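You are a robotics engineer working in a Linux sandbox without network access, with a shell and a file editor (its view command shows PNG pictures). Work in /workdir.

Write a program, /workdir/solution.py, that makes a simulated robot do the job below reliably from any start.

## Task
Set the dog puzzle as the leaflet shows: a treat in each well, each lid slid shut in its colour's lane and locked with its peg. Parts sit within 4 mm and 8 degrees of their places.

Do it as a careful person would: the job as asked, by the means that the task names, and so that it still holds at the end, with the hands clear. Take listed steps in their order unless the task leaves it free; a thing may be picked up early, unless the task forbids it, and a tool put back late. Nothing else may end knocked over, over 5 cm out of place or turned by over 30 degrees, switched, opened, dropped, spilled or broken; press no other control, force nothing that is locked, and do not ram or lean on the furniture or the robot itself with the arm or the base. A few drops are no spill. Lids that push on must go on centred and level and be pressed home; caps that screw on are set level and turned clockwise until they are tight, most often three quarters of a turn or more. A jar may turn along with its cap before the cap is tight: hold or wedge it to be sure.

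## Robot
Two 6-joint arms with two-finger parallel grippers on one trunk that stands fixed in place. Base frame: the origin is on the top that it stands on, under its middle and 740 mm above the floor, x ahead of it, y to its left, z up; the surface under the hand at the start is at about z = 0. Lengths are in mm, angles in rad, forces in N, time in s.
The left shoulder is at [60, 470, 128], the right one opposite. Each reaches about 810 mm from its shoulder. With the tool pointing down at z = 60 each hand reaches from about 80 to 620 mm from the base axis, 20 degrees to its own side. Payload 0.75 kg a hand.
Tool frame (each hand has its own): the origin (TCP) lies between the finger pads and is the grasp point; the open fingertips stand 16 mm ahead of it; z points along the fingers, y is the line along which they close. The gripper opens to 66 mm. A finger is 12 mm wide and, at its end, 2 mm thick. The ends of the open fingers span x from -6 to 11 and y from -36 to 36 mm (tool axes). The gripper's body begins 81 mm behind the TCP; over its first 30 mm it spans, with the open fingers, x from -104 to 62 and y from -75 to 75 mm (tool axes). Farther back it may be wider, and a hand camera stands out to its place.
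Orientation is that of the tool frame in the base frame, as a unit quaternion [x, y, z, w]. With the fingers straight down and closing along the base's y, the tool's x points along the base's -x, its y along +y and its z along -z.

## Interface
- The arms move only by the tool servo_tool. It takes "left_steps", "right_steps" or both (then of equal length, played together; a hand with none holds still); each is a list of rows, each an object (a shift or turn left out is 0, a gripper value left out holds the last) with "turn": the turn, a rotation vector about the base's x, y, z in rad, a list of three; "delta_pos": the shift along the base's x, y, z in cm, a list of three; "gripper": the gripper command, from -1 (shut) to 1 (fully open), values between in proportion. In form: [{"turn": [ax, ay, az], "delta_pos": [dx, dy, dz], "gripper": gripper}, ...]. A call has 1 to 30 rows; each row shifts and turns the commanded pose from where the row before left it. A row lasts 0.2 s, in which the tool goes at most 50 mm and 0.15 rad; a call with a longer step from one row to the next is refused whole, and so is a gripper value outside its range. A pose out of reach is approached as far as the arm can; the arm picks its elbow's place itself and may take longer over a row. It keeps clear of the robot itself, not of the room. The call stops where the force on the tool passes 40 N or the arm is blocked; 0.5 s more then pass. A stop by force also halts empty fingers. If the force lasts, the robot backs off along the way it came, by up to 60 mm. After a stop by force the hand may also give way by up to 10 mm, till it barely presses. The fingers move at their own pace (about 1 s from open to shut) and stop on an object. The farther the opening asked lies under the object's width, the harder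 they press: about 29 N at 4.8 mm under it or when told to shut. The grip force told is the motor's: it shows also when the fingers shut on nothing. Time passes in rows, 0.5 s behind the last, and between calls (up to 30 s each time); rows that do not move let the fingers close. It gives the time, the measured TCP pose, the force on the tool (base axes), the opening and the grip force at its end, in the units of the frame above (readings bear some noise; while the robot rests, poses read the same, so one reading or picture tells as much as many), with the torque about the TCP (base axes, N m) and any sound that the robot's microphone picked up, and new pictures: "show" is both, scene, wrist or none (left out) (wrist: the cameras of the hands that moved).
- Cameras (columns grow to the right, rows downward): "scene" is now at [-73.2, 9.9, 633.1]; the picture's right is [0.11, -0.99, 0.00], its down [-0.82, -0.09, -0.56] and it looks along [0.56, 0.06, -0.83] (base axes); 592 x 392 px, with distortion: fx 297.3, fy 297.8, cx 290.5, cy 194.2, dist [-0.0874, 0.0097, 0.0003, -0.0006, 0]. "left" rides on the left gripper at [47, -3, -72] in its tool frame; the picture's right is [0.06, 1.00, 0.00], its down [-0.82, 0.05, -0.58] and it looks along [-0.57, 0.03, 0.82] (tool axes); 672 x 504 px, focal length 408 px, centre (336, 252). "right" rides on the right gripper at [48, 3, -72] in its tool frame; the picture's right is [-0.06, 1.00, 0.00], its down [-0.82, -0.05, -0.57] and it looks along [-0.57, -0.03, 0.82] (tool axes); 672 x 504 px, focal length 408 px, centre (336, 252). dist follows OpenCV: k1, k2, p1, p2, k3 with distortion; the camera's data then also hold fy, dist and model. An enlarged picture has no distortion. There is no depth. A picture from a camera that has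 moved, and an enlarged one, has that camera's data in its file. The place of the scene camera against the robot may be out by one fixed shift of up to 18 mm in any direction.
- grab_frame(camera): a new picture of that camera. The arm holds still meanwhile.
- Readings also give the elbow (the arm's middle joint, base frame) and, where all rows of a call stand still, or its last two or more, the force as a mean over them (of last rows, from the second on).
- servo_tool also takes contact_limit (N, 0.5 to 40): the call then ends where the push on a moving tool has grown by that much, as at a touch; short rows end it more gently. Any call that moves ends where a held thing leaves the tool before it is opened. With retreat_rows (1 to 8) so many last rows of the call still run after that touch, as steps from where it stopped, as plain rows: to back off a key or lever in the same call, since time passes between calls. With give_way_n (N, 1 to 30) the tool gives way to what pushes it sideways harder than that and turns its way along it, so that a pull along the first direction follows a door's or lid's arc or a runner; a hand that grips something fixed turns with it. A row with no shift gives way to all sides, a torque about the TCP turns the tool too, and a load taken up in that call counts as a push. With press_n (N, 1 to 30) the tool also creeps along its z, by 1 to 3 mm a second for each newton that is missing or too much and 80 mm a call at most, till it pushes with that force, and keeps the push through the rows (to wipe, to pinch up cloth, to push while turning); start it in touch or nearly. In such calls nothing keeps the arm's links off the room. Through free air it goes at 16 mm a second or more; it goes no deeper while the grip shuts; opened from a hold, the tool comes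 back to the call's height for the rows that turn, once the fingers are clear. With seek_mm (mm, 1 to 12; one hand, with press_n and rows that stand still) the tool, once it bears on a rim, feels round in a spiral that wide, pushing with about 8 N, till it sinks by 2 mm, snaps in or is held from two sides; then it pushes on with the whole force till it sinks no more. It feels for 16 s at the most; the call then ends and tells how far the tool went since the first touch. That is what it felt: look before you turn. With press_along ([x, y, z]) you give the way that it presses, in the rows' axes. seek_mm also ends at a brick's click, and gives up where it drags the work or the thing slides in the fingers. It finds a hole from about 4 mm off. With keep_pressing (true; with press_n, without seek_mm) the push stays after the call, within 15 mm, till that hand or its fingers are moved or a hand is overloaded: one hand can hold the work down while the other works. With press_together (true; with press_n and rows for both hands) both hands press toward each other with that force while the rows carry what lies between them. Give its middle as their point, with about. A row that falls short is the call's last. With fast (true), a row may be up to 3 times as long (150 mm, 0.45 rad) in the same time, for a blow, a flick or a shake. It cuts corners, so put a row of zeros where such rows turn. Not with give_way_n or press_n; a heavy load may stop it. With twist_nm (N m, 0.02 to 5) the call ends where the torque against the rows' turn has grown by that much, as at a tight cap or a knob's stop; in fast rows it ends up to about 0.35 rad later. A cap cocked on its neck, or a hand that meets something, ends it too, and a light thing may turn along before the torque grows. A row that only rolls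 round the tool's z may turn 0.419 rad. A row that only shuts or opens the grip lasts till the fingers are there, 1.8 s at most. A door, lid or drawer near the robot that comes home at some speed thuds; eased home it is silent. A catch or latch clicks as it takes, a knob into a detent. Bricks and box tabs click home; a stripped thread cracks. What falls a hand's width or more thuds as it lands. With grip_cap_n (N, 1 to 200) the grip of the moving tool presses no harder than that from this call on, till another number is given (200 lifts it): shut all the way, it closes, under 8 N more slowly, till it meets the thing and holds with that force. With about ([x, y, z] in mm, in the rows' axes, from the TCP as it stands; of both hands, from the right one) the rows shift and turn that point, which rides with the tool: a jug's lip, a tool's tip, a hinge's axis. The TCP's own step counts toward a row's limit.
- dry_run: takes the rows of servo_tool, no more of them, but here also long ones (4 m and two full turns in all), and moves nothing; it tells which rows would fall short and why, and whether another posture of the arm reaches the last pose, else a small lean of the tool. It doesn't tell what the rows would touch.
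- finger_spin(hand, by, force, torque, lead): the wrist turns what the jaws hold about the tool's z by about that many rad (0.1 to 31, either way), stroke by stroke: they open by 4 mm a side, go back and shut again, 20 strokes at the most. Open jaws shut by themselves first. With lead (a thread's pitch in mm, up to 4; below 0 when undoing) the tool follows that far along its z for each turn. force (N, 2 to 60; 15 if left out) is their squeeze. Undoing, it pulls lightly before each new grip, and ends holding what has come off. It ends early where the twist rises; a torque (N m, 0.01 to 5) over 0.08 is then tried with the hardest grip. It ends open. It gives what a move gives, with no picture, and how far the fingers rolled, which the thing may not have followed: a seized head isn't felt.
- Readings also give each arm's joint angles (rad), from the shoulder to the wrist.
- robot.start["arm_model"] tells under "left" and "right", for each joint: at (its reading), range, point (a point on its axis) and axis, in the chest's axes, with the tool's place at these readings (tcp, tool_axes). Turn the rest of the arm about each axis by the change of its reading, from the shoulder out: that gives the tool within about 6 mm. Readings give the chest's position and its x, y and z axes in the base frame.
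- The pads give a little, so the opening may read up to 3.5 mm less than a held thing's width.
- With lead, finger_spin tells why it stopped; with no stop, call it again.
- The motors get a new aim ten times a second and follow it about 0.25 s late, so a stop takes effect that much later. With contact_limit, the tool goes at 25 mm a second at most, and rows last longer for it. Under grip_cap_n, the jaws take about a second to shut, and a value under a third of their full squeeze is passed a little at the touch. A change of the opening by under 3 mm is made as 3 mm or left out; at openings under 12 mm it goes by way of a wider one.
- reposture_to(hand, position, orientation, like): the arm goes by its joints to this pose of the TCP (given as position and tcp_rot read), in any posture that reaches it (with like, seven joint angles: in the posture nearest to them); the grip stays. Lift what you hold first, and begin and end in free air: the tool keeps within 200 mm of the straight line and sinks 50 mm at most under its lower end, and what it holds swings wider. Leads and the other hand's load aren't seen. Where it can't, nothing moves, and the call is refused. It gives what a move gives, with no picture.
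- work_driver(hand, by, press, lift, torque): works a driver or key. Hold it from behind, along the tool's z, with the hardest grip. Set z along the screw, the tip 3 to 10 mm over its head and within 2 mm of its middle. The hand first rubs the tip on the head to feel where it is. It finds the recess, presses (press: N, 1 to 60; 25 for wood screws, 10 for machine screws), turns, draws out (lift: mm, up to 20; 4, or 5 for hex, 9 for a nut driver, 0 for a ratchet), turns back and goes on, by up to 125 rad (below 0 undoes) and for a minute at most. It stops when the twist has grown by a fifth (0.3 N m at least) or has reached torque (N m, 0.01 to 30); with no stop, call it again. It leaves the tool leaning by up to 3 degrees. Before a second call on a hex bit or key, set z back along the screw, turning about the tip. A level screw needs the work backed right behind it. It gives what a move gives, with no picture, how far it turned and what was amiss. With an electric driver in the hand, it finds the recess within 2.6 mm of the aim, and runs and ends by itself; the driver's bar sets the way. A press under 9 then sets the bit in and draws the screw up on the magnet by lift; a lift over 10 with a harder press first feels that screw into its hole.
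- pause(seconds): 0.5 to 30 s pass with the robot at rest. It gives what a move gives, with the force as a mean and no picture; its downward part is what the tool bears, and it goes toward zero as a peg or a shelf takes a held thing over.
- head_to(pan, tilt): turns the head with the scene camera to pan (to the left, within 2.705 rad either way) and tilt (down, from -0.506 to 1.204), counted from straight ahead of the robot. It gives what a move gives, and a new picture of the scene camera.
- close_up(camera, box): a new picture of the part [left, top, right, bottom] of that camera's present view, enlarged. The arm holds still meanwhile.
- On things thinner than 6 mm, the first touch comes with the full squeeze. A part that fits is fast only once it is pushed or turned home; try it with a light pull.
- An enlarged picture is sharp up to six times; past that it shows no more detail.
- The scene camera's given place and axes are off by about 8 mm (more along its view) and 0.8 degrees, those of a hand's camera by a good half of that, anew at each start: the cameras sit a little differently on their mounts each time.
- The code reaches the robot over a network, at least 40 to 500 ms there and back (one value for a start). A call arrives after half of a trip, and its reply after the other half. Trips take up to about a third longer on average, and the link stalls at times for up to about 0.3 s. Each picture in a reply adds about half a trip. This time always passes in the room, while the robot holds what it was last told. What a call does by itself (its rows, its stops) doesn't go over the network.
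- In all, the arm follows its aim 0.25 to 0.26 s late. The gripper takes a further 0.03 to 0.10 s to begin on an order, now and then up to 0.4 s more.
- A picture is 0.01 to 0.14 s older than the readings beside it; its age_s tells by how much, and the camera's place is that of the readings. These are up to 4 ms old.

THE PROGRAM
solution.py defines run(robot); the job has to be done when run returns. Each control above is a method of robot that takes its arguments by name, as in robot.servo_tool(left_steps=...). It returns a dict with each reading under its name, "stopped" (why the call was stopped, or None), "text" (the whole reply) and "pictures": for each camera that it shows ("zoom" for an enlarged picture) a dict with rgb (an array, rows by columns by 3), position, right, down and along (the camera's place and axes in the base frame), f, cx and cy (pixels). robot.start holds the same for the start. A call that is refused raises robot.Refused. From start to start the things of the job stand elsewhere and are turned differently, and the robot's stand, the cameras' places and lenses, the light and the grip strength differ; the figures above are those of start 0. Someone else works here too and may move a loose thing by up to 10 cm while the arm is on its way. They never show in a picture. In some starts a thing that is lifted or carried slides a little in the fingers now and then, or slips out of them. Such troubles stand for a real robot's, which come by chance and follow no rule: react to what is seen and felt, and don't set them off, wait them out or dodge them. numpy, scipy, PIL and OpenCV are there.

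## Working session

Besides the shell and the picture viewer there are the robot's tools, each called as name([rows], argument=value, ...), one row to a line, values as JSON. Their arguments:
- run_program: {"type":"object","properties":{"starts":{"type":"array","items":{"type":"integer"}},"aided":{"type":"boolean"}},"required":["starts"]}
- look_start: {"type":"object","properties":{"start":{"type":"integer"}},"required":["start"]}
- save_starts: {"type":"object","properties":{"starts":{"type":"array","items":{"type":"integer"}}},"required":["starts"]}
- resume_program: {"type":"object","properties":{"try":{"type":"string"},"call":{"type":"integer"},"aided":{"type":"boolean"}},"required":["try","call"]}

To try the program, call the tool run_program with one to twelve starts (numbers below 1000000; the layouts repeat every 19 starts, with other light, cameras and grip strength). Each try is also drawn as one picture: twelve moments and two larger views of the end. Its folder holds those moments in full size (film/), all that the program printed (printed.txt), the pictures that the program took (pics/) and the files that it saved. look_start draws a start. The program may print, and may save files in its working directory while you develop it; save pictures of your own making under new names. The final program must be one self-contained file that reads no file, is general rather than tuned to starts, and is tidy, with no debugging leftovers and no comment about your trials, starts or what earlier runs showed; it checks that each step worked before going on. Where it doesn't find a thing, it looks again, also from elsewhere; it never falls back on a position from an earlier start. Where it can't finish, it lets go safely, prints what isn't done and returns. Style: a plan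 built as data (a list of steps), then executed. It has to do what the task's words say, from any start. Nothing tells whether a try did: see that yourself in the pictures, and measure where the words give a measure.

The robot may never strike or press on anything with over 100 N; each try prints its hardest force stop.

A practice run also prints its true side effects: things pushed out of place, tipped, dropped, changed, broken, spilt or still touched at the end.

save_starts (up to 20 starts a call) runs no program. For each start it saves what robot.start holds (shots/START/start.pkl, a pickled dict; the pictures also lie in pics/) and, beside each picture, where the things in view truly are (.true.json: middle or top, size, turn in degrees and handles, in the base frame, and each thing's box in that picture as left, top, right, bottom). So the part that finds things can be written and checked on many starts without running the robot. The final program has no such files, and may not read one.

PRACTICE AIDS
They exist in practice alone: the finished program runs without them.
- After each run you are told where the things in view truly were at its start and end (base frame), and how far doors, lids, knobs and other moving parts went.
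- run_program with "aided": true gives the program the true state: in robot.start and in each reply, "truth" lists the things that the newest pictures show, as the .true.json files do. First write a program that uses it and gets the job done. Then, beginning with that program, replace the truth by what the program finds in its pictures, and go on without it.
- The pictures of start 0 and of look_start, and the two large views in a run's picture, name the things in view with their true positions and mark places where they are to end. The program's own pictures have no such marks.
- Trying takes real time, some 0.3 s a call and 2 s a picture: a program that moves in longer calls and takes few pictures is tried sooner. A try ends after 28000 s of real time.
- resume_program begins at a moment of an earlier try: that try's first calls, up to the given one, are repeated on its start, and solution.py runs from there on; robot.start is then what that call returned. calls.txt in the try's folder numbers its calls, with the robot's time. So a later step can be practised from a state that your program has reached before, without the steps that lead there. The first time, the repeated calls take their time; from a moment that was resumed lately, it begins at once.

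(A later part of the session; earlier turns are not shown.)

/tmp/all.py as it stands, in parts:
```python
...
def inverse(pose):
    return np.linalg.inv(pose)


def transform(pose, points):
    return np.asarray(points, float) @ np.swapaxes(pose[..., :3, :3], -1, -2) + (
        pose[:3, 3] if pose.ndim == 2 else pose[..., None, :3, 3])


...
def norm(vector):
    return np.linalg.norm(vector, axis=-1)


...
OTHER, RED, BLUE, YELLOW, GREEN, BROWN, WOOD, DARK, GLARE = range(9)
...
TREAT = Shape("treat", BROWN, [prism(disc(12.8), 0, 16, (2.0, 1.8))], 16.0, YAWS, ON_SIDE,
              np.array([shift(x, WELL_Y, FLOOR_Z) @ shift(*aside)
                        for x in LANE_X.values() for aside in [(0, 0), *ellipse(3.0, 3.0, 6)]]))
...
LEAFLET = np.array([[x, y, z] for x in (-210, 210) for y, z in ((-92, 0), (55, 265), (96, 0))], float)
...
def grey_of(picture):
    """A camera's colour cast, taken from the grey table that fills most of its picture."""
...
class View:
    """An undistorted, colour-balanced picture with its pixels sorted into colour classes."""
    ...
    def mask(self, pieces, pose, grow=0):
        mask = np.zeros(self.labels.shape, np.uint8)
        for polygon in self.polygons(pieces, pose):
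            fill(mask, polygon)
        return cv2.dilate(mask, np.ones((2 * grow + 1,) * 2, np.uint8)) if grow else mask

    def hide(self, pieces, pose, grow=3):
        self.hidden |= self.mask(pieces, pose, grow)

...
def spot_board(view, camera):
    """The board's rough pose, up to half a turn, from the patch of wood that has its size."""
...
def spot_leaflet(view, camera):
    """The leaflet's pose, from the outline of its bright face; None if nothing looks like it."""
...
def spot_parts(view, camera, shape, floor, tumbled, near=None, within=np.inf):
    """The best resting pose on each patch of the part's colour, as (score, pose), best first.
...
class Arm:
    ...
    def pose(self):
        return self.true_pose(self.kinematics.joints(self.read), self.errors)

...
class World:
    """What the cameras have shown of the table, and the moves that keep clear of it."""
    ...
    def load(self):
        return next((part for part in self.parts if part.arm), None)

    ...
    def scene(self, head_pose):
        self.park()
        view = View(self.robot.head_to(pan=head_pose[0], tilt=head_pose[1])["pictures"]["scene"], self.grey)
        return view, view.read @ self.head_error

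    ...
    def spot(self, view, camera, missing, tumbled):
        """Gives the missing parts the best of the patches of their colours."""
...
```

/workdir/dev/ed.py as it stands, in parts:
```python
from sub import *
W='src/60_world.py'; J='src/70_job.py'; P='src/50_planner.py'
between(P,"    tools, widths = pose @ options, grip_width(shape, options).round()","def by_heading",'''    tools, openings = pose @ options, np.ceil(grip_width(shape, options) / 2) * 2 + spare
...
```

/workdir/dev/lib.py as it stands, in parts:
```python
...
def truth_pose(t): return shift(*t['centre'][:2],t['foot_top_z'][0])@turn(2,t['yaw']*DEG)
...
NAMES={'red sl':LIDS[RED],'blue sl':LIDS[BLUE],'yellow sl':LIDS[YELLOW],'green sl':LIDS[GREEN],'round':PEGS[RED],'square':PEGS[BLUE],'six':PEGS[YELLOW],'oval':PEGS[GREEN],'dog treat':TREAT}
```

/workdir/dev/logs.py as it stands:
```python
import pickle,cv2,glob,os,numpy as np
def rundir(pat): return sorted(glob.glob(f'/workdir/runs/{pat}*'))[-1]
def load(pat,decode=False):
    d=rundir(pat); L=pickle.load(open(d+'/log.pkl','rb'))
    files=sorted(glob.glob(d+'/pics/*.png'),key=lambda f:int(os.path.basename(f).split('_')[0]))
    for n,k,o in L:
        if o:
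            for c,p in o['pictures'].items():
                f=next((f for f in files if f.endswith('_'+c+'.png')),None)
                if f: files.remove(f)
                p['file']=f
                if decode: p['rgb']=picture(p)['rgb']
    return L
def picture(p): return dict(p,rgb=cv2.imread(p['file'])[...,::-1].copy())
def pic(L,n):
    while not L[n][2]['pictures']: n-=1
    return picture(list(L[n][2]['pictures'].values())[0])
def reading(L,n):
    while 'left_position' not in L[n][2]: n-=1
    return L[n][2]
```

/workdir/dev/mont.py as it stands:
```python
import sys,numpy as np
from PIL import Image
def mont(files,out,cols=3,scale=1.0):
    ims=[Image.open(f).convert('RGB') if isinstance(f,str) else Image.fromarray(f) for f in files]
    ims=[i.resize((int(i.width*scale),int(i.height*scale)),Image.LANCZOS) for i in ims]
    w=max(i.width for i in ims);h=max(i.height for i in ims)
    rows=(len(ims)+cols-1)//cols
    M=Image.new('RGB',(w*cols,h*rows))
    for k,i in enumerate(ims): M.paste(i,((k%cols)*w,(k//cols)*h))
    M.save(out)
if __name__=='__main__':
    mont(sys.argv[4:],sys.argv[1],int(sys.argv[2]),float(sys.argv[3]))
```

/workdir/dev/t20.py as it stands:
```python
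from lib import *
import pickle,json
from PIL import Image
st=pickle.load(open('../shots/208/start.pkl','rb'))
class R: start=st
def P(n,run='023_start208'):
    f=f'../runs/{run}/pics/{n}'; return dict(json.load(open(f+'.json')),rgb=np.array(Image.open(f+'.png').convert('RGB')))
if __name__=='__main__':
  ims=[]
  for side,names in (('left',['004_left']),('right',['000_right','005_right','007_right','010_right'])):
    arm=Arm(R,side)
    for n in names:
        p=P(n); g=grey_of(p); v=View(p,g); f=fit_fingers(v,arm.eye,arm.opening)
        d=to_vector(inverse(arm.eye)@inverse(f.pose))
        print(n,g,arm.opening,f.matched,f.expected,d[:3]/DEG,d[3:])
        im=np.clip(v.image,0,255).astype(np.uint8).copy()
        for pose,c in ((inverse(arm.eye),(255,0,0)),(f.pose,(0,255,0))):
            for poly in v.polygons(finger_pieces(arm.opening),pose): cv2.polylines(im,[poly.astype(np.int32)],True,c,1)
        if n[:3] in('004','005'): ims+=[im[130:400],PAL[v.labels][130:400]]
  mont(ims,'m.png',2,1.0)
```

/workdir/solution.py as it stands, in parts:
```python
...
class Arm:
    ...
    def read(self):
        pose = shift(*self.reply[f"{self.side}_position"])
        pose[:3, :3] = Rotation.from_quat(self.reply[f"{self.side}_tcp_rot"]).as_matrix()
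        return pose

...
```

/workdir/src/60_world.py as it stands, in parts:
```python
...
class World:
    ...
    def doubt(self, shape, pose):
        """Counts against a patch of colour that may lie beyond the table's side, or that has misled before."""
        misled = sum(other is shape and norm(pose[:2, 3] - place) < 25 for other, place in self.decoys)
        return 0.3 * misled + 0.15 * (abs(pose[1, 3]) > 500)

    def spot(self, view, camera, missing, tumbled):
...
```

```bash
cd /workdir; cat src/30_vision.py
```

```text
# ---------------------------------------------------------------- pictures

# Colour classes after grey balance, as ranges of hue in degrees, each with its least saturation.
HUES = {RED: [(-20, 11, 0.33)], BROWN: [(11, 26, 0.33)], WOOD: [(26, 50, 0.25)],
        YELLOW: [(39.5, 68, 0.48), (35.5, 68, 0.7)], GREEN: [(75, 145, 0.25)], BLUE: [(200, 240, 0.27)]}
# The paints' shares of red, green and blue.
PAINTS = {RED: (0.58, 0.22, 0.20), BLUE: (0.21, 0.30, 0.49), YELLOW: (0.47, 0.39, 0.14), GREEN: (0.31, 0.45, 0.24),
          BROWN: (0.51, 0.31, 0.18)}


def likeness(image, colours):
    """How well the pixels suit each of these colour classes: from 0 to 1, and one half on its border."""
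    hue, saturation, value = np.moveaxis(cv2.cvtColor(image, cv2.COLOR_RGB2HSV), -1, 0)
    hue, chroma = (hue + 60) % 360 - 60, saturation * value

    def margin(low, high, least):
        return np.min([(hue - low) / 12, (high - hue) / 12, (saturation - least) / 0.3, (chroma - 16) / 20], 0)

    return [np.clip(0.5 + np.max([margin(*span) for span in HUES[colour]], 0), 0, 1) for colour in colours]


def classify(image):
    value = np.maximum(np.maximum(image[..., 0], image[..., 1]), image[..., 2])
    labels = np.select([value < 62, value > 205], [DARK, GLARE], OTHER).astype(np.uint8)
    for colour, suits in zip(HUES, likeness(image, HUES)):
        labels[suits > 0.5] = colour
    return labels


def grey_of(picture):
    """A camera's colour cast, taken from the grey table that fills most of its picture."""
    height, width = picture["rgb"].shape[:2]
    pixels = picture["rgb"][height // 8:-height // 8:2, width // 5:-width // 5:2].reshape(-1, 3).astype(float)
    tint = pixels / np.maximum(pixels.mean(1, keepdims=True), 1)
    lit, grey = (pixels.max(1) > 60) & (pixels.max(1) < 200), np.ones(3)
    for tolerance in (0.17, 0.08):
        near = lit & (np.abs(tint - grey).max(1) < tolerance)
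        if near.sum() > 300:
            grey = np.median(tint[near], 0)
    return grey


def fill(mask, polygon):
    cv2.fillConvexPoly(mask, np.rint(polygon * 8).astype(np.int32), 1, shift=3)


class View:
    """An undistorted, colour-balanced picture with its pixels sorted into colour classes."""

    def __init__(self, picture, grey):
        rgb = np.asarray(picture["rgb"], np.float32)
        self.focal, self.centre = picture["f"], np.array([picture["cx"], picture["cy"]]) - 0.5
        if np.any(picture.get("dist", 0)):
            lens = np.array([[self.focal, 0, self.centre[0]], [0, picture["fy"], self.centre[1]], [0, 0, 1]])
            ideal = lens.copy()
            ideal[1, 1] = self.focal
            rgb = cv2.undistort(rgb, lens, np.asarray(picture["dist"], float), None, ideal)
        self.size = np.array(rgb.shape[1::-1])
        self.read = shift(*picture["position"])
        self.read[:3, :3] = Rotation.from_matrix(np.c_[picture["right"], picture["down"], picture["along"]]).as_matrix()
        self.image = cv2.GaussianBlur(rgb / grey.astype(np.float32), (0, 0), 0.7)
        self.labels = classify(self.image)
        self.hidden = np.zeros(self.labels.shape, np.uint8)
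        self.board = None           # the board's pose before the camera, where it may hide parts
        self.contrast = None

    def project(self, points):
        return points[..., :2] / np.maximum(points[..., 2:], 5.0) * self.focal + self.centre

    def ray(self, pixels):
        flat = (np.asarray(pixels, float) - self.centre) / self.focal
        return np.concatenate([flat, np.ones(flat.shape[:-1] + (1,))], -1)

    def on_level(self, camera, pixels, height):
        """Where the pixels' rays meet a level plane, for a camera at this pose."""
        rays = self.ray(pixels) @ camera[:3, :3].T
        return camera[:3, 3] + rays * ((height - camera[2, 3]) / np.minimum(rays[..., 2], -0.05))[..., None]

    def lookup(self, layer, pixels):
        index = np.clip(np.rint(pixels).astype(int), 0, self.size - 1)
        return layer[index[..., 1], index[..., 0]]

    def shows(self, pixels, margin=4):
        return ((pixels > margin) & (pixels < self.size - margin - 1)).all(-1) & (self.lookup(self.hidden, pixels) == 0)

    def polygons(self, pieces, pose):
        """The silhouette of each convex piece that lies in front of the camera."""
        placed = [transform(pose, piece) for piece in pieces]
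        return [cv2.convexHull(self.project(piece).astype(np.float32))[:, 0]
                for piece in placed if piece[:, 2].max() > 20]

    def mask(self, pieces, pose, grow=0):
        mask = np.zeros(self.labels.shape, np.uint8)
        for polygon in self.polygons(pieces, pose):
            fill(mask, polygon)
        return cv2.dilate(mask, np.ones((2 * grow + 1,) * 2, np.uint8)) if grow else mask

    def hide(self, pieces, pose, grow=3):
        self.hidden |= self.mask(pieces, pose, grow)

    def edges(self, pose, points, tangents):
        """Pixels, pixel tangents and outward normals of model edge points."""
        pixels = self.project(transform(pose, points))
        along = unit(self.project(transform(pose, points + 0.1 * tangents)) - pixels)
        return pixels, along, along[:, ::-1] * [-1, 1]

    def find_edges(self, pixels, along, normals, radius, rate):
        """Looks along each normal for the best step in colour; gives its offset and whether there is one.

        rate(steps, inner, outer) weighs each candidate by its step and the colours on its two sides.
        """
        offsets = np.arange(-radius - 3, radius + 3.1, 0.5)
        track = pixels[:, None] + offsets[:, None] * normals[:, None]
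        profile = sum(cv2.remap(self.image, (track + side * along[:, None]).astype(np.float32), None,
                                cv2.INTER_LINEAR, borderMode=cv2.BORDER_REPLICATE) for side in (-1.2, 0, 1.2)) / 3
        sides = (profile[:, :-2] + profile[:, 1:-1] + profile[:, 2:]) / 3
        steps = profile[:, 6:-4] - profile[:, 4:-6]
        strength = norm(steps)
        peak = np.zeros(strength.shape, bool)
        peak[:, 1:-1] = (strength[:, 1:-1] >= strength[:, :-2]) & (strength[:, 1:-1] > strength[:, 2:])
        offsets = offsets[5:-5]
        contrast = strength / (profile[:, 5:-5].mean(2) + 25)
        score = np.sqrt(contrast) * (contrast > 0.04) * peak * rate(steps, sides[:, :-8], sides[:, 8:])
        score *= self.shows(track[:, 5:-5], 2) * np.exp(-0.5 * (offsets / radius) ** 2)
        rows, best = np.arange(len(pixels)), score.argmax(1).clip(1, len(offsets) - 2)
        before, at, after = (strength[rows, best + k] for k in (-1, 0, 1))
        fraction = np.clip(0.5 * (before - after) / np.minimum(before - 2 * at + after, -1e-6), -1, 1)
        return offsets[best] + 0.5 * fraction, score[rows, best] > 0


@dataclass
class Fit:
    """A model's pose in the camera's frame."""
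    pose: np.ndarray
    information: np.ndarray     # of a small motion in the model's frame, from the picture alone
    matched: int
    expected: int

    @property
    def share(self):
        return self.matched / max(self.expected, 1)

    @property
    def score(self):
        """For choosing between fits of one model: found edge points count for it, and missed ones against it."""
        return self.matched - 0.3 * self.expected

    @property
    def merit(self):
        """The share of its edge points that were found, which says less where they are few."""
        return self.matched / (self.expected + 5)


def best_fit(fits, least):
    return max((fit for fit in fits if fit.merit > least), key=lambda fit: fit.merit, default=None)


def adjoint(pose):
    """Turns a small motion given in pose's frame into the same motion given in the outer frame."""
    matrix = np.kron(np.eye(2), pose[:3, :3])
    matrix[3:, :3] = np.cross(pose[:3, 3], pose[:3, :3].T).T
    return matrix


@dataclass
class Prior:
    """An expected pose, with the covariance of a small motion in the model's frame."""
    pose: np.ndarray
    covariance: np.ndarray


def spread(turns, shifts, frame=np.eye(4)):
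    """The covariance of independent turns about and shifts along the axes of a frame."""
    carry = adjoint(frame)
    return carry @ np.diag(np.r_[np.ones(3) * turns, np.ones(3) * shifts] ** 2) @ carry.T


def fit_edges(view, outline, rater, pose, prior, radii):
    """Moves a model until its edges lie on the picture's, looking ever nearer to them."""
    pull = np.linalg.inv(prior.covariance)
    for radius in radii:
        points, tangents, kinds = outline(view, pose)
        pixels, along, normals = view.edges(pose, points, tangents)
        shown = view.shows(pixels) & (transform(pose, points)[:, 2] > 20)
        if shown.sum() < 8:
            return Fit(pose, np.zeros((6, 6)), 0, 0)
        offsets, found = view.find_edges(pixels[shown], along[shown], normals[shown], radius, rater(kinds[shown]))
        points, pixels, normals = (column[shown][found] for column in (points, pixels, normals))
        goals = (pixels * normals).sum(1) + offsets[found]
        for scale in np.array([0.6, 0.35, 0.25]) * radius:
            placed = transform(pose, points)
            errors = goals - (view.project(placed) * normals).sum(1)
            slope = np.c_[normals, -(normals * placed[:, :2]).sum(1) / placed[:, 2]] * view.focal / placed[:, 2:]
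            slope = slope @ pose[:3, :3]
            jacobian = np.c_[np.cross(points, slope), slope]
            weights = 1 / (1 + (errors / scale) ** 2) ** 2 / max(1.3, 0.3 * radius) ** 2
            information = jacobian.T @ (jacobian * weights[:, None])
            gradient = jacobian.T @ (weights * errors) + pull @ to_vector(inverse(pose) @ prior.pose)
            pose = pose @ from_vector(np.linalg.solve(information + pull, gradient))
    return Fit(pose, information, int((np.abs(errors) < 1.0).sum()), int(shown.sum()))


def board_rater(kinds):
    kinds = kinds[:, None]

    def rate(steps, *sides):
        inner, outer = map(classify, sides)
        wood_in, wood_out = (np.isin(side, (WOOD, BROWN, GLARE)) for side in (inner, outer))
        hole = wood_out & (wood_in | (inner == DARK)) & (steps.sum(2) > 0)
        dot = wood_out & (inner == kinds - DOT + RED)
        return np.select([kinds == HOLE, kinds >= DOT, kinds == RIM], [hole, dot, wood_in], wood_in & wood_out)
    return rate


def board_contrast(view):
    """Half-size maps of how well each pixel suits each kind of board edge, in 12 directions."""
    if view.contrast is None:
        wood = np.isin(view.labels, (WOOD, BROWN)).astype(np.float32)
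        wood = cv2.morphologyEx(wood, cv2.MORPH_CLOSE, np.ones((3, 3)))
        inside = cv2.erode(np.maximum(wood, view.labels == DARK) * (view.hidden == 0), np.ones((5, 5)))
        inside *= cv2.dilate(wood, np.ones((9, 9)))
        angles = np.arange(12)[:, None, None] * np.pi / 6
        slopes = []
        for layer, weight in ((np.log(view.image.mean(2) + 15), inside), (wood, view.hidden == 0)):
            smooth = cv2.GaussianBlur(layer, (0, 0), 1.0)
            du, dv = (cv2.pyrDown(cv2.GaussianBlur(cv2.Sobel(smooth, -1, *order) * weight, (0, 0), 1.5))
                      for order in ((1, 0), (0, 1)))
            slopes.append((du * np.cos(angles) + dv * np.sin(angles)).astype(np.float32))
        light, wooden = slopes
        view.contrast = np.stack([np.clip(2 * light, -1, 1), np.clip(-wooden, -0.5, 0.5),
                                  np.clip(2 * np.abs(light), 0, 0.4), np.clip(wooden, -1, 1)])
    return view.contrast


def search_board(view, poses, reach, keep):
    """Slides each trial pose over the picture by up to reach pixels; gives the best matches."""
    half = reach // 2
    maps = np.pad(board_contrast(view), ((0, 0), (0, 0), (2 * half,) * 2, (2 * half,) * 2))
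    windows = np.lib.stride_tricks.sliding_window_view(maps, (2 * half + 1,) * 2, (2, 3))
    results = []
    for pose in poses:
        points, tangents, kinds = BOARD.outline(view, pose)
        pixels, _, normals = view.edges(pose, points, tangents)
        near = ((pixels > 2 - reach) & (pixels < view.size + reach - 4)).all(1) & (transform(pose, points)[:, 2] > 20)
        if near.sum() < 20:
            continue
        u, v = np.rint(pixels[near] / 2).astype(int).T + half
        bins = np.rint(np.arctan2(normals[near, 1], normals[near, 0]) * 6 / np.pi).astype(int) % 12
        votes = windows[np.minimum(kinds[near], DOT), bins, v, u].sum(0)
        slide = 2.0 * (np.array(np.unravel_index(votes.argmax(), votes.shape))[::-1] - half)
        middle = pixels[near].mean(0)
        swing = np.cross(unit(view.ray(middle)), unit(view.ray(middle + slide)))
        results.append((votes.max(), from_vector(np.r_[swing, 0, 0, 0]) @ pose))
    return [pose for _, pose in sorted(results, key=lambda result: -result[0])[:keep]]


def fit_board(view, prior, poses, reach, keep=3):
    """The best fit of the board that starts from one of the trial poses."""
    fits = [fit_edges(view, BOARD.outline, board_rater, pose, prior, (12, 9, 6, 4, 3, 2))
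            for pose in search_board(view, poses, reach, keep)]
    return max(fits, key=lambda fit: fit.score, default=Fit(prior.pose, np.zeros((6, 6)), 0, 0))


def part_outline(shape):
    """A function that gives points along a part's silhouette, as BoardModel.outline does."""
    def outline(view, pose):
        points, tangents, polygons = [], [], []
        for piece in shape.pieces:
            pixels = view.project(transform(pose, piece)).astype(np.float32)
            order = cv2.convexHull(pixels, clockwise=True, returnPoints=False)[:, 0]
            loop = np.r_[order, order[0]]
            lengths = np.r_[0, np.cumsum(norm(np.diff(pixels[loop], axis=0)))]
            marks = np.arange(0.5, lengths[-1], max(2.0, lengths[-1] / 160))
            side = np.searchsorted(lengths, marks) - 1
            runs = piece[loop[side + 1]] - piece[loop[side]]
            points.append(piece[loop[side]] + runs * ((marks - lengths[side]) / np.diff(lengths)[side])[:, None])
            tangents.append(unit(runs))
            polygons.append(pixels[order])
        for i, own in enumerate(points):
            pixels = view.project(transform(pose, own))
            for polygon in polygons[:i] + polygons[i + 1:]:
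                free = np.array([cv2.pointPolygonTest(polygon, tuple(pixel), True) < -2 for pixel in pixels], bool)
                points[i], tangents[i], pixels = points[i][free], tangents[i][free], pixels[free]
        points, tangents = np.vstack(points), np.vstack(tangents)
        if view.board is not None:
            seen = ~BOARD.hides(transform(inverse(view.board) @ pose, points), view.board)
            points, tangents = points[seen], tangents[seen]
        return points, tangents, np.full(len(points), shape.colour)
    return outline


def part_rater(kinds):
    """A glossy side mirrors what lies round it, so an edge also counts where the colour only tends to the paint's."""
    def rate(steps, *sides):
        within, beyond = (likeness(side, kinds[:1])[0] for side in sides)
        inner, outer = (norm((side + 3) / (side + 3).sum(2, keepdims=True) - PAINTS[kinds[0]]) for side in sides)
        telling = np.clip((within - beyond - 0.1) / 0.4, 0.15, 1) * (within > 0.3)
        tending = np.clip((outer - inner - 0.015) / 0.05, 0, 0.8) * (beyond < 0.5)
        return np.max([telling, tending, 0.15 * (classify(sides[0]) == GLARE)], 0)
    return rate


def painted(view, shape, pose):
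    """How much of a part's outline has its paint just inside it."""
    pixels, _, normals = view.edges(pose, *part_outline(shape)(view, pose)[:2])
    colours = view.lookup(view.image, (pixels - 5 * normals)[view.shows(pixels)])[None]
    return np.mean((likeness(colours, [shape.colour])[0] > 0.3) | (classify(colours) == GLARE))


def fit_part(view, shape, poses, covariance):
    """The best fit of a part that starts from one of these poses in the camera's frame."""
    fits = [fit_edges(view, part_outline(shape), part_rater, pose, Prior(pose, covariance), radii)
            for pose in poses for radii in ((4, 3, 2), (10, 7, 5, 3, 2, 2))]
    for fit in fits:
        fit.matched = int(fit.matched * min(1.0, painted(view, shape, fit.pose) / 0.3)) if fit.matched > 12 else 0
    return max(fits, key=lambda fit: fit.score)
```

```bash
cd /workdir/dev; cat > t22.py <<'EOF'
from lib import *
import pickle,json,time,sys
from t20 import P
def one(i,p,tr):
    st=pickle.load(open('../shots/208/start.pkl','rb'))
    class R: start=dict(st,pictures=dict(st['pictures'],scene=p))
    w=World(R); v=View(p,w.grey); C=v.read
    w.leaflet=spot_leaflet(v,C); v2=View(p,w.grey)
    if w.leaflet is not None: v2.hide([LEAFLET],inverse(C)@w.leaflet,1)
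    w.board=spot_board(v2,C)
    w.spot(v,C,w.parts,False)
    s=''
    for part in w.parts:
        n=[k for k,sh in NAMES.items() if sh is part.shape][0]
        T=[truth_pose(t) for t in tr if n in t['name']]
        if part.pose is None: s+=f' [{n} none, truth {len(T)}]'; continue
        d=min([norm((part.pose-t)[:2,3]) for t in T],default=999)
        if d>40: s+=f' [{n} WRONG {part.pose[:2,3].round()} truth {[t[:2,3].round().tolist() for t in T]}]'
    print(i,s,flush=True)
for i in map(int,sys.argv[1:]):
    st=pickle.load(open(f'../shots/{i}/start.pkl','rb'));tr=json.load(open(glob.glob(f'../shots/{i}/pics/*scene.true.json')[0]))
    if isinstance(tr,dict): tr=list(tr.values())[-1]
    one(i,st['pictures']['scene'],tr)
EOF
time python t22.py $(seq 300 339) $(seq 0 18) 2>&1 | grep '\['
```

```text
304  [red sl WRONG [502. 305.] truth [[547.0, 329.0]]] [oval WRONG [347. 189.] truth [[386.0, 209.0]]]
311  [green sl none, truth 1]
333  [dog treat none, truth 4] [dog treat none, truth 4]
334  [six WRONG [ 491. -274.] truth [[520.0, -304.0]]]
16  [oval WRONG [ 519. -602.] truth [[353.0, 251.0]]]
real	1m20.438s
user	1m24.489s
sys	0m2.288s
```

```bash
cd /workdir/dev; cat > t23.py <<'EOF'
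from lib import *
import pickle,json,time,sys
from t20 import P
def feats(v,C,sh,pose):
    m=v.mask(sh.pieces,inverse(C)@pose); z=transform(inverse(C),transform(pose,sh.middle))[2]; k=v.focal/z
    d=cv2.distanceTransform(1-m,cv2.DIST_L2,3)/k
    ring=(d>10)&(d<45)&(v.hidden==0)
    L=v.labels[ring]
    return np.mean(L==OTHER),np.mean(L==GLARE),np.mean(L==sh.colour),np.mean(L==DARK)
def one(i,p,tr):
    v=View(p,grey_of(p)); C=v.read
    lf=spot_leaflet(v,C)
    if lf is not None: v.hide([LEAFLET],inverse(C)@lf,1)
    out=[]
    for n,sh in NAMES.items():
        if sh is TREAT: continue
        T=[truth_pose(t) for t in tr if n in t['name']]
        others=[truth_pose(t) for t in tr if any(k in t['name'] for k in NAMES)]
        for sc,pose in spot_parts(v,C,sh,lambda p:0,True):
            if sc<0.25: continue
            d=min([norm((pose-t)[:2,3]) for t in T],default=999); e=min(norm((pose-t)[:2,3]) for t in others)
            out.append((i,n,'true' if d<60 else 'other' if e<60 else 'FALSE',sc,pose[0,3],pose[1,3],*feats(v,C,sh,pose)))
    return out
res=[]
for i in list(range(19))+list(range(300,340)):
    st=pickle.load(open(f'../shots/{i}/start.pkl','rb'));tr=json.load(open(glob.glob(f'../shots/{i}/pics/*scene.true.json')[0]))
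    if isinstance(tr,dict): tr=list(tr.values())[-1]
    res+=one(i,st['pictures']['scene'],tr)
    if i==1: tr1=tr
res+=one(210,P('036_scene','023_start210'),tr1)
pickle.dump(res,open('/tmp/res.pkl','wb'))
f=lambda r:'%d %s %s sc %.2f at %.0f %.0f other %.2f glare %.2f own %.2f dark %.2f'%r
for r in res:
    if r[2]=='FALSE' or r[0]==210: print(f(r))
T=[r for r in res if r[2]=='true']
print('true: lowest other'); 
for r in sorted(T,key=lambda r:r[6])[:12]: print(f(r))
print('lowest score')
for r in sorted(T,key=lambda r:r[3])[:8]: print(f(r))
print('most own')
for r in sorted(T,key=lambda r:-r[8])[:5]: print(f(r))
print('|y|>480',[(r[0],r[1],round(r[5])) for r in T if abs(r[5])>480])
EOF
time python t23.py 2>&1 | tail -90
```

```text
1 green sl FALSE sc 0.50 at 564 -640 other 0.43 glare 0.00 own 0.33 dark 0.24
1 green sl FALSE sc 0.42 at 543 -624 other 0.48 glare 0.00 own 0.32 dark 0.20
1 oval FALSE sc 0.78 at 449 -605 other 0.63 glare 0.00 own 0.37 dark 0.00
1 oval FALSE sc 0.78 at 452 -607 other 0.62 glare 0.00 own 0.38 dark 0.00
1 oval FALSE sc 0.77 at 566 -555 other 0.75 glare 0.00 own 0.13 dark 0.11
1 oval FALSE sc 0.67 at 447 -602 other 0.63 glare 0.00 own 0.37 dark 0.00
1 oval FALSE sc 0.36 at 375 -587 other 0.61 glare 0.03 own 0.36 dark 0.00
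3 green sl FALSE sc 0.40 at 568 -626 other 0.59 glare 0.00 own 0.27 dark 0.14
3 green sl FALSE sc 0.39 at 566 -627 other 0.59 glare 0.00 own 0.28 dark 0.13
3 green sl FALSE sc 0.39 at 569 -627 other 0.59 glare 0.00 own 0.27 dark 0.14
3 oval FALSE sc 0.80 at 570 -623 other 0.64 glare 0.00 own 0.20 dark 0.16
3 oval FALSE sc 0.80 at 571 -623 other 0.64 glare 0.00 own 0.20 dark 0.16
3 oval FALSE sc 0.77 at 428 -559 other 0.72 glare 0.00 own 0.28 dark 0.00
3 oval FALSE sc 0.60 at 427 -558 other 0.72 glare 0.00 own 0.28 dark 0.00
3 oval FALSE sc 0.33 at 387 -582 other 0.69 glare 0.00 own 0.31 dark 0.00
7 oval FALSE sc 0.52 at 620 -597 other 0.99 glare 0.00 own 0.01 dark 0.00
12 green sl FALSE sc 0.37 at 555 -608 other 0.58 glare 0.00 own 0.23 dark 0.19
12 green sl FALSE sc 0.36 at 555 -608 other 0.58 glare 0.00 own 0.23 dark 0.19
12 green sl FALSE sc 0.36 at 567 -606 other 0.57 glare 0.00 own 0.23 dark 0.20
12 oval FALSE sc 0.78 at 560 -604 other 0.60 glare 0.00 own 0.19 dark 0.21
12 oval FALSE sc 0.77 at 561 -605 other 0.57 glare 0.00 own 0.21 dark 0.22
12 oval FALSE sc 0.76 at 388 -570 other 0.80 glare 0.00 own 0.20 dark 0.00
12 oval FALSE sc 0.63 at 388 -569 other 0.80 glare 0.00 own 0.20 dark 0.00
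12 oval FALSE sc 0.42 at 387 -570 other 0.80 glare 0.00 own 0.20 dark 0.00
13 six FALSE sc 0.58 at 241 356 other 0.94 glare 0.00 own 0.04 dark 0.00
16 green sl FALSE sc 0.48 at 521 -609 other 0.72 glare 0.00 own 0.09 dark 0.19
16 green sl FALSE sc 0.41 at 513 -605 other 0.74 glare 0.00 own 0.09 dark 0.16
16 oval FALSE sc 0.93 at 519 -602 other 0.76 glare 0.00 own 0.05 dark 0.19
16 oval FALSE sc 0.57 at 444 -601 other 0.90 glare 0.00 own 0.10 dark 0.00
16 oval FALSE sc 0.54 at 528 -604 other 0.73 glare 0.00 own 0.05 dark 0.22
18 green sl FALSE sc 0.51 at 492 -608 other 0.83 glare 0.00 own 0.12 dark 0.06
18 oval FALSE sc 0.82 at 493 -603 other 0.88 glare 0.00 own 0.07 dark 0.05
18 oval FALSE sc 0.60 at 575 -606 other 0.71 glare 0.00 own 0.03 dark 0.25
18 oval FALSE sc 0.31 at 422 -605 other 0.92 glare 0.00 own 0.08 dark 0.00
303 oval FALSE sc 0.40 at 554 -599 other 0.98 glare 0.00 own 0.02 dark 0.00
304 round FALSE sc 0.60 at 465 291 other 0.65 glare 0.00 own 0.00 dark 0.35
308 oval FALSE sc 0.49 at 463 -623 other 0.47 glare 0.00 own 0.12 dark 0.41
311 oval FALSE sc 0.34 at 628 -595 other 1.00 glare 0.00 own 0.00 dark 0.00
316 oval FALSE sc 0.45 at 384 -601 other 0.49 glare 0.04 own 0.11 dark 0.36
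316 oval FALSE sc 0.32 at 385 -601 other 0.49 glare 0.04 own 0.11 dark 0.37
324 oval FALSE sc 0.49 at 541 -543 other 0.99 glare 0.00 own 0.01 dark 0.00
326 green sl FALSE sc 0.52 at 526 -612 other 0.60 glare 0.00 own 0.11 dark 0.29
326 oval FALSE sc 0.81 at 530 -608 other 0.62 glare 0.00 own 0.08 dark 0.30
326 oval FALSE sc 0.47 at 529 -602 other 0.65 glare 0.00 own 0.06 dark 0.28
330 oval FALSE sc 0.41 at 552 -620 other 0.62 glare 0.00 own 0.04 dark 0.34
210 red sl true sc 0.91 at 216 343 other 0.97 glare 0.00 own 0.00 dark 0.00
210 red sl other sc 0.37 at 168 -234 other 1.00 glare 0.00 own 0.00 dark 0.00
210 blue sl true sc 0.87 at 394 372 other 0.89 glare 0.00 own 0.09 dark 0.00
210 blue sl true sc 0.86 at 394 371 other 0.88 glare 0.00 own 0.09 dark 0.00
210 yellow sl true sc 0.90 at 140 165 other 1.00 glare 0.00 own 0.00 dark 0.00
210 yellow sl other sc 0.38 at 458 -302 other 1.00 glare 0.00 own 0.00 dark 0.00
210 green sl true sc 0.76 at 448 480 other 1.00 glare 0.00 own 0.00 dark 0.00
210 green sl other sc 0.25 at 239 536 other 1.00 glare 0.00 own 0.00 dark 0.00
210 round true sc 0.93 at 157 -224 other 1.00 glare 0.00 own 0.00 dark 0.00
210 round other sc 0.49 at 229 317 other 0.94 glare 0.00 own 0.04 dark 0.00
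210 square true sc 0.86 at 318 393 other 0.92 glare 0.00 own 0.08 dark 0.00
210 square true sc 0.82 at 318 392 other 0.92 glare 0.00 own 0.08 dark 0.00
210 six true sc 0.93 at 453 -303 other 1.00 glare 0.00 own 0.00 dark 0.00
210 six other sc 0.57 at 155 142 other 0.92 glare 0.00 own 0.06 dark 0.00
210 oval true sc 0.70 at 223 520 other 1.00 glare 0.00 own 0.00 dark 0.00
210 oval other sc 0.66 at 417 478 other 0.97 glare 0.00 own 0.03 dark 0.00
true: lowest other
310 round true sc 0.88 at 440 46 other 0.35 glare 0.00 own 0.00 dark 0.20
302 oval true sc 0.87 at 289 144 other 0.37 glare 0.00 own 0.00 dark 0.45
315 green sl true sc 0.62 at 512 -10 other 0.40 glare 0.00 own 0.00 dark 0.00
11 green sl true sc 0.52 at 468 -27 other 0.41 glare 0.00 own 0.00 dark 0.00
334 green sl true sc 0.54 at 473 -12 other 0.43 glare 0.00 own 0.00 dark 0.00
10 oval true sc 0.71 at 407 22 other 0.49 glare 0.00 own 0.00 dark 0.00
333 oval true sc 0.73 at 421 15 other 0.51 glare 0.00 own 0.00 dark 0.00
6 round true sc 0.89 at 419 39 other 0.52 glare 0.00 own 0.00 dark 0.00
314 oval true sc 0.71 at 415 23 other 0.52 glare 0.00 own 0.00 dark 0.00
329 round true sc 0.92 at 436 34 other 0.52 glare 0.00 own 0.00 dark 0.02
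309 blue sl true sc 0.83 at -65 160 other 0.56 glare 0.44 own 0.00 dark 0.00
333 square true sc 0.79 at 421 122 other 0.56 glare 0.00 own 0.00 dark 0.16
lowest score
9 blue sl true sc 0.34 at 578 151 other 0.91 glare 0.00 own 0.00 dark 0.09
317 six true sc 0.37 at 500 -266 other 1.00 glare 0.00 own 0.00 dark 0.00
306 yellow sl true sc 0.41 at 136 261 other 0.98 glare 0.01 own 0.00 dark 0.00
304 red sl true sc 0.42 at 503 305 other 0.71 glare 0.00 own 0.00 dark 0.29
7 blue sl true sc 0.50 at 165 306 other 0.95 glare 0.00 own 0.05 dark 0.00
318 six true sc 0.51 at 490 -129 other 0.98 glare 0.00 own 0.00 dark 0.00
11 green sl true sc 0.52 at 468 -27 other 0.41 glare 0.00 own 0.00 dark 0.00
304 six true sc 0.53 at 146 -99 other 0.92 glare 0.00 own 0.05 dark 0.00
most own
305 blue sl true sc 0.69 at 367 391 other 0.86 glare 0.00 own 0.11 dark 0.01
324 blue sl true sc 0.57 at 365 367 other 0.85 glare 0.00 own 0.11 dark 0.02
1 blue sl true sc 0.85 at 373 373 other 0.86 glare 0.00 own 0.10 dark 0.00
1 blue sl true sc 0.82 at 375 374 other 0.86 glare 0.00 own 0.10 dark 0.00
1 square true sc 0.80 at 301 393 other 0.90 glare 0.00 own 0.10 dark 0.00
|y|>480 [(1, 'green sl', 484), (1, 'oval', 520), (3, 'blue sl', 501), (305, 'green sl', 494), (305, 'oval', 539), (307, 'blue sl', 492), (324, 'oval', 508), (210, 'oval', 520)]
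real	2m56.336s
user	2m53.562s
sys	0m3.041s
```

```bash
cd /workdir; python - <<'EOF'
p='src/60_world.py';s=open(p).read()
old="        return 0.3 * misled + 0.15 * (abs(pose[1, 3]) > 500)\n"
new="        return 0.3 * misled + np.clip(0.004 * (abs(pose[1, 3]) - 500), 0, 0.3)\n"
assert old in s
open(p,'w').write(s.replace(old,new))
EOF
cd dev; python t22.py 1 3 7 12 16 18 305 307 324 326 2>&1; cat build.sh; ./build.sh final; cd ..; md5sum solution.py; wc -l solution.py; awk 'length>120' solution.py; python /tmp/unused.py 2>&1 | tail; python -c "import ast;ast.parse(open('solution.py').read())"
```

```text
1 
3 
7 
12 
16 
18 
305 
307 
324 
326 
#!/bin/bash
# build.sh [final|fault]
cd /workdir
case "$1" in final) cat src/*.py;; fault) cat src/*.py dev/hook.py dev/fault.py;; *) cat src/*.py dev/hook.py;; esac > solution.py
python -c "import ast;ast.parse(open('/workdir/solution.py').read())" && wc -l solution.py
1960 solution.py
d0c29f4f96a05615f1a30ef31c1c6d0c  solution.py
1960 solution.py
unused def __str__
unused const Y
outline unused {'view'}
rate unused {'steps'}
attr never read set()
undefined set()
```

```bash
cd /workdir; grep -nE "\bY\b" solution.py | head; sed -n 1,160p solution.py
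```

```text
17:X, Y, Z = np.eye(3)
"""Sets the dog puzzle: treats into the wells, lids slid shut in their lanes, pegs into their holes.

Lengths are in mm and angles in rad; a pose is a 4 x 4 matrix. The scene camera finds the things
and a planner picks hand and grasp. The motors' readings are too coarse for the fits, so every
grasp and placement is steered by fitting models of the board and the part to the hand's picture.
"""
from dataclasses import dataclass

import cv2
import numpy as np
from scipy.optimize import least_squares
from scipy.spatial.transform import Rotation


# ---------------------------------------------------------------- geometry

X, Y, Z = np.eye(3)
DEG = np.pi / 180


def first(pair):
    return pair[0]


def shift(x=0.0, y=0.0, z=0.0):
    """The pose of a translation; arrays give a stack of poses."""
    offset = np.stack(np.broadcast_arrays(x, y, z), -1)
    pose = np.tile(np.eye(4), offset.shape[:-1] + (1, 1))
    pose[..., :3, 3] = offset
    return pose


def turn(axis, angle):
    """The pose of a rotation about axis 0, 1 or 2; an array gives a stack of poses."""
    pose = np.tile(np.eye(4), np.shape(angle) + (1, 1))
    i, j = (axis + 1) % 3, (axis + 2) % 3
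    pose[..., i, i] = pose[..., j, j] = np.cos(angle)
    pose[..., j, i] = np.sin(angle)
    pose[..., i, j] = -np.sin(angle)
    return pose


def inverse(pose):
    return np.linalg.inv(pose)


def transform(pose, points):
    return np.asarray(points, float) @ np.swapaxes(pose[..., :3, :3], -1, -2) + (
        pose[:3, 3] if pose.ndim == 2 else pose[..., None, :3, 3])


def from_vector(vector):
    """The pose given by a rotation vector followed by a translation."""
    pose = shift(*vector[3:])
    pose[:3, :3] = Rotation.from_rotvec(vector[:3]).as_matrix()
    return pose


def to_vector(pose):
    return np.r_[Rotation.from_matrix(pose[:3, :3]).as_rotvec(), pose[:3, 3]]


def about(point, motion):
    """The motion, with its rotation taken about a point instead of the origin."""
    return shift(*point) @ motion @ shift(*-np.asarray(point))


def difference(goal, pose):
    """Rotation vector and translation, in the outer axes, that lead from pose to goal."""
    return np.r_[Rotation.from_matrix(goal[:3, :3] @ pose[:3, :3].T).as_rotvec(), goal[:3, 3] - pose[:3, 3]]


def moved(pose, step):
    """The pose after a step of the kind that difference gives."""
    return about(pose[:3, 3], from_vector(step)) @ pose


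def norm(vector):
    return np.linalg.norm(vector, axis=-1)


def unit(vector):
    return vector / np.maximum(norm(vector), 1e-9)[..., None]


def heading(pose):
    return np.arctan2(pose[1, 0] - pose[0, 1], pose[0, 0] + pose[1, 1])


def tilt(pose):
    return np.arccos(np.clip(pose[2, 2], -1, 1))


def wrap(angle):
    return (angle + np.pi) % (2 * np.pi) - np.pi


def levelled(pose, height=None):
    """The pose stood upright, and put at a height if one is given."""
    x, y, z = pose[:3, 3]
    return shift(x, y, z if height is None else height) @ turn(2, heading(pose))


def grid(*axes):
    return np.stack(np.meshgrid(*axes, indexing="ij"), -1).reshape(-1, len(axes))


def tool_down(yaw, lean=0.0):
    """Fingers down, leaning about their closing line; at yaw 0 they lean toward +x."""
    return turn(2, yaw) @ turn(1, np.pi - lean)


class Kinematics:
    """A six-joint arm with a spherical wrist, dimensioned from the robot's own arm model."""

    def __init__(self, model, chest):
        folded, points, axes = np.eye(4), [], []
        for angle, point, axis in zip(model["at"], model["point"], model["axis"]):
            points.append(transform(folded, point))
            axes.append(folded[:3, :3] @ axis)
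            folded = folded @ about(point, from_vector(np.r_[-angle * np.array(axis), 0, 0, 0]))
        used = [0, 1, 3, 4, 5, 6]
        signs = np.sign(np.sum(axes, 1))[used]
        self.limits = np.sort(np.array(model["range"])[used] * signs[:, None], 1)
        self.shoulder = points[1] + [0, 0, chest[2]]
        self.upper = (points[3] - points[1]) * [1, 0, 1]
        self.fore = points[5][2] - points[3][2]
        self.hand = transform(folded, model["tcp"])[2] - points[5][2]

    def frames(self, joints):
        """The frame behind each joint, then the tool's."""
        q = np.moveaxis(np.asarray(joints), -1, 0)
        links = [shift(*self.shoulder) @ turn(2, q[0]), turn(1, q[1]), shift(*self.upper) @ turn(1, q[2]),
                 shift(z=self.fore) @ turn(2, q[3]), turn(1, q[4]), turn(2, q[5]), shift(z=self.hand)]
        for i in range(1, len(links)):
            links[i] = links[i - 1] @ links[i]
        return links

    def tool(self, joints):
        return self.frames(joints)[-1]

    def joints(self, tool):
        """Elbow-up joint angles of a tool pose; out of reach, the arm is stretched toward it."""
        x, y, z = np.moveaxis(self.wrist(tool), -1, 0)
        radius, upper = np.hypot(x, y), norm(self.upper)
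        crank = np.arctan2(self.upper[0], self.upper[2])
        bend = np.arccos(np.clip((radius**2 + z**2 - upper**2 - self.fore**2) / (2 * upper * self.fore), -1, 1))
        waist, elbow = np.arctan2(y, x), bend + crank
        lift = np.arctan2(radius, z) - np.arctan2(self.fore * np.sin(bend), upper + self.fore * np.cos(bend)) - crank
        wrist = turn(1, -lift - elbow) @ turn(2, -waist) @ tool
        return np.stack([waist, lift, elbow, np.arctan2(wrist[..., 1, 2], wrist[..., 0, 2]),
                         np.arccos(np.clip(wrist[..., 2, 2], -1, 1)),
                         np.arctan2(wrist[..., 2, 1], -wrist[..., 2, 0])], -1)

    def wrist(self, tool):
        """The way from shoulder to wrist."""
        return tool[..., :3, 3] - self.hand * tool[..., :3, 2] - self.shoulder


# ---------------------------------------------------------------- the things
```

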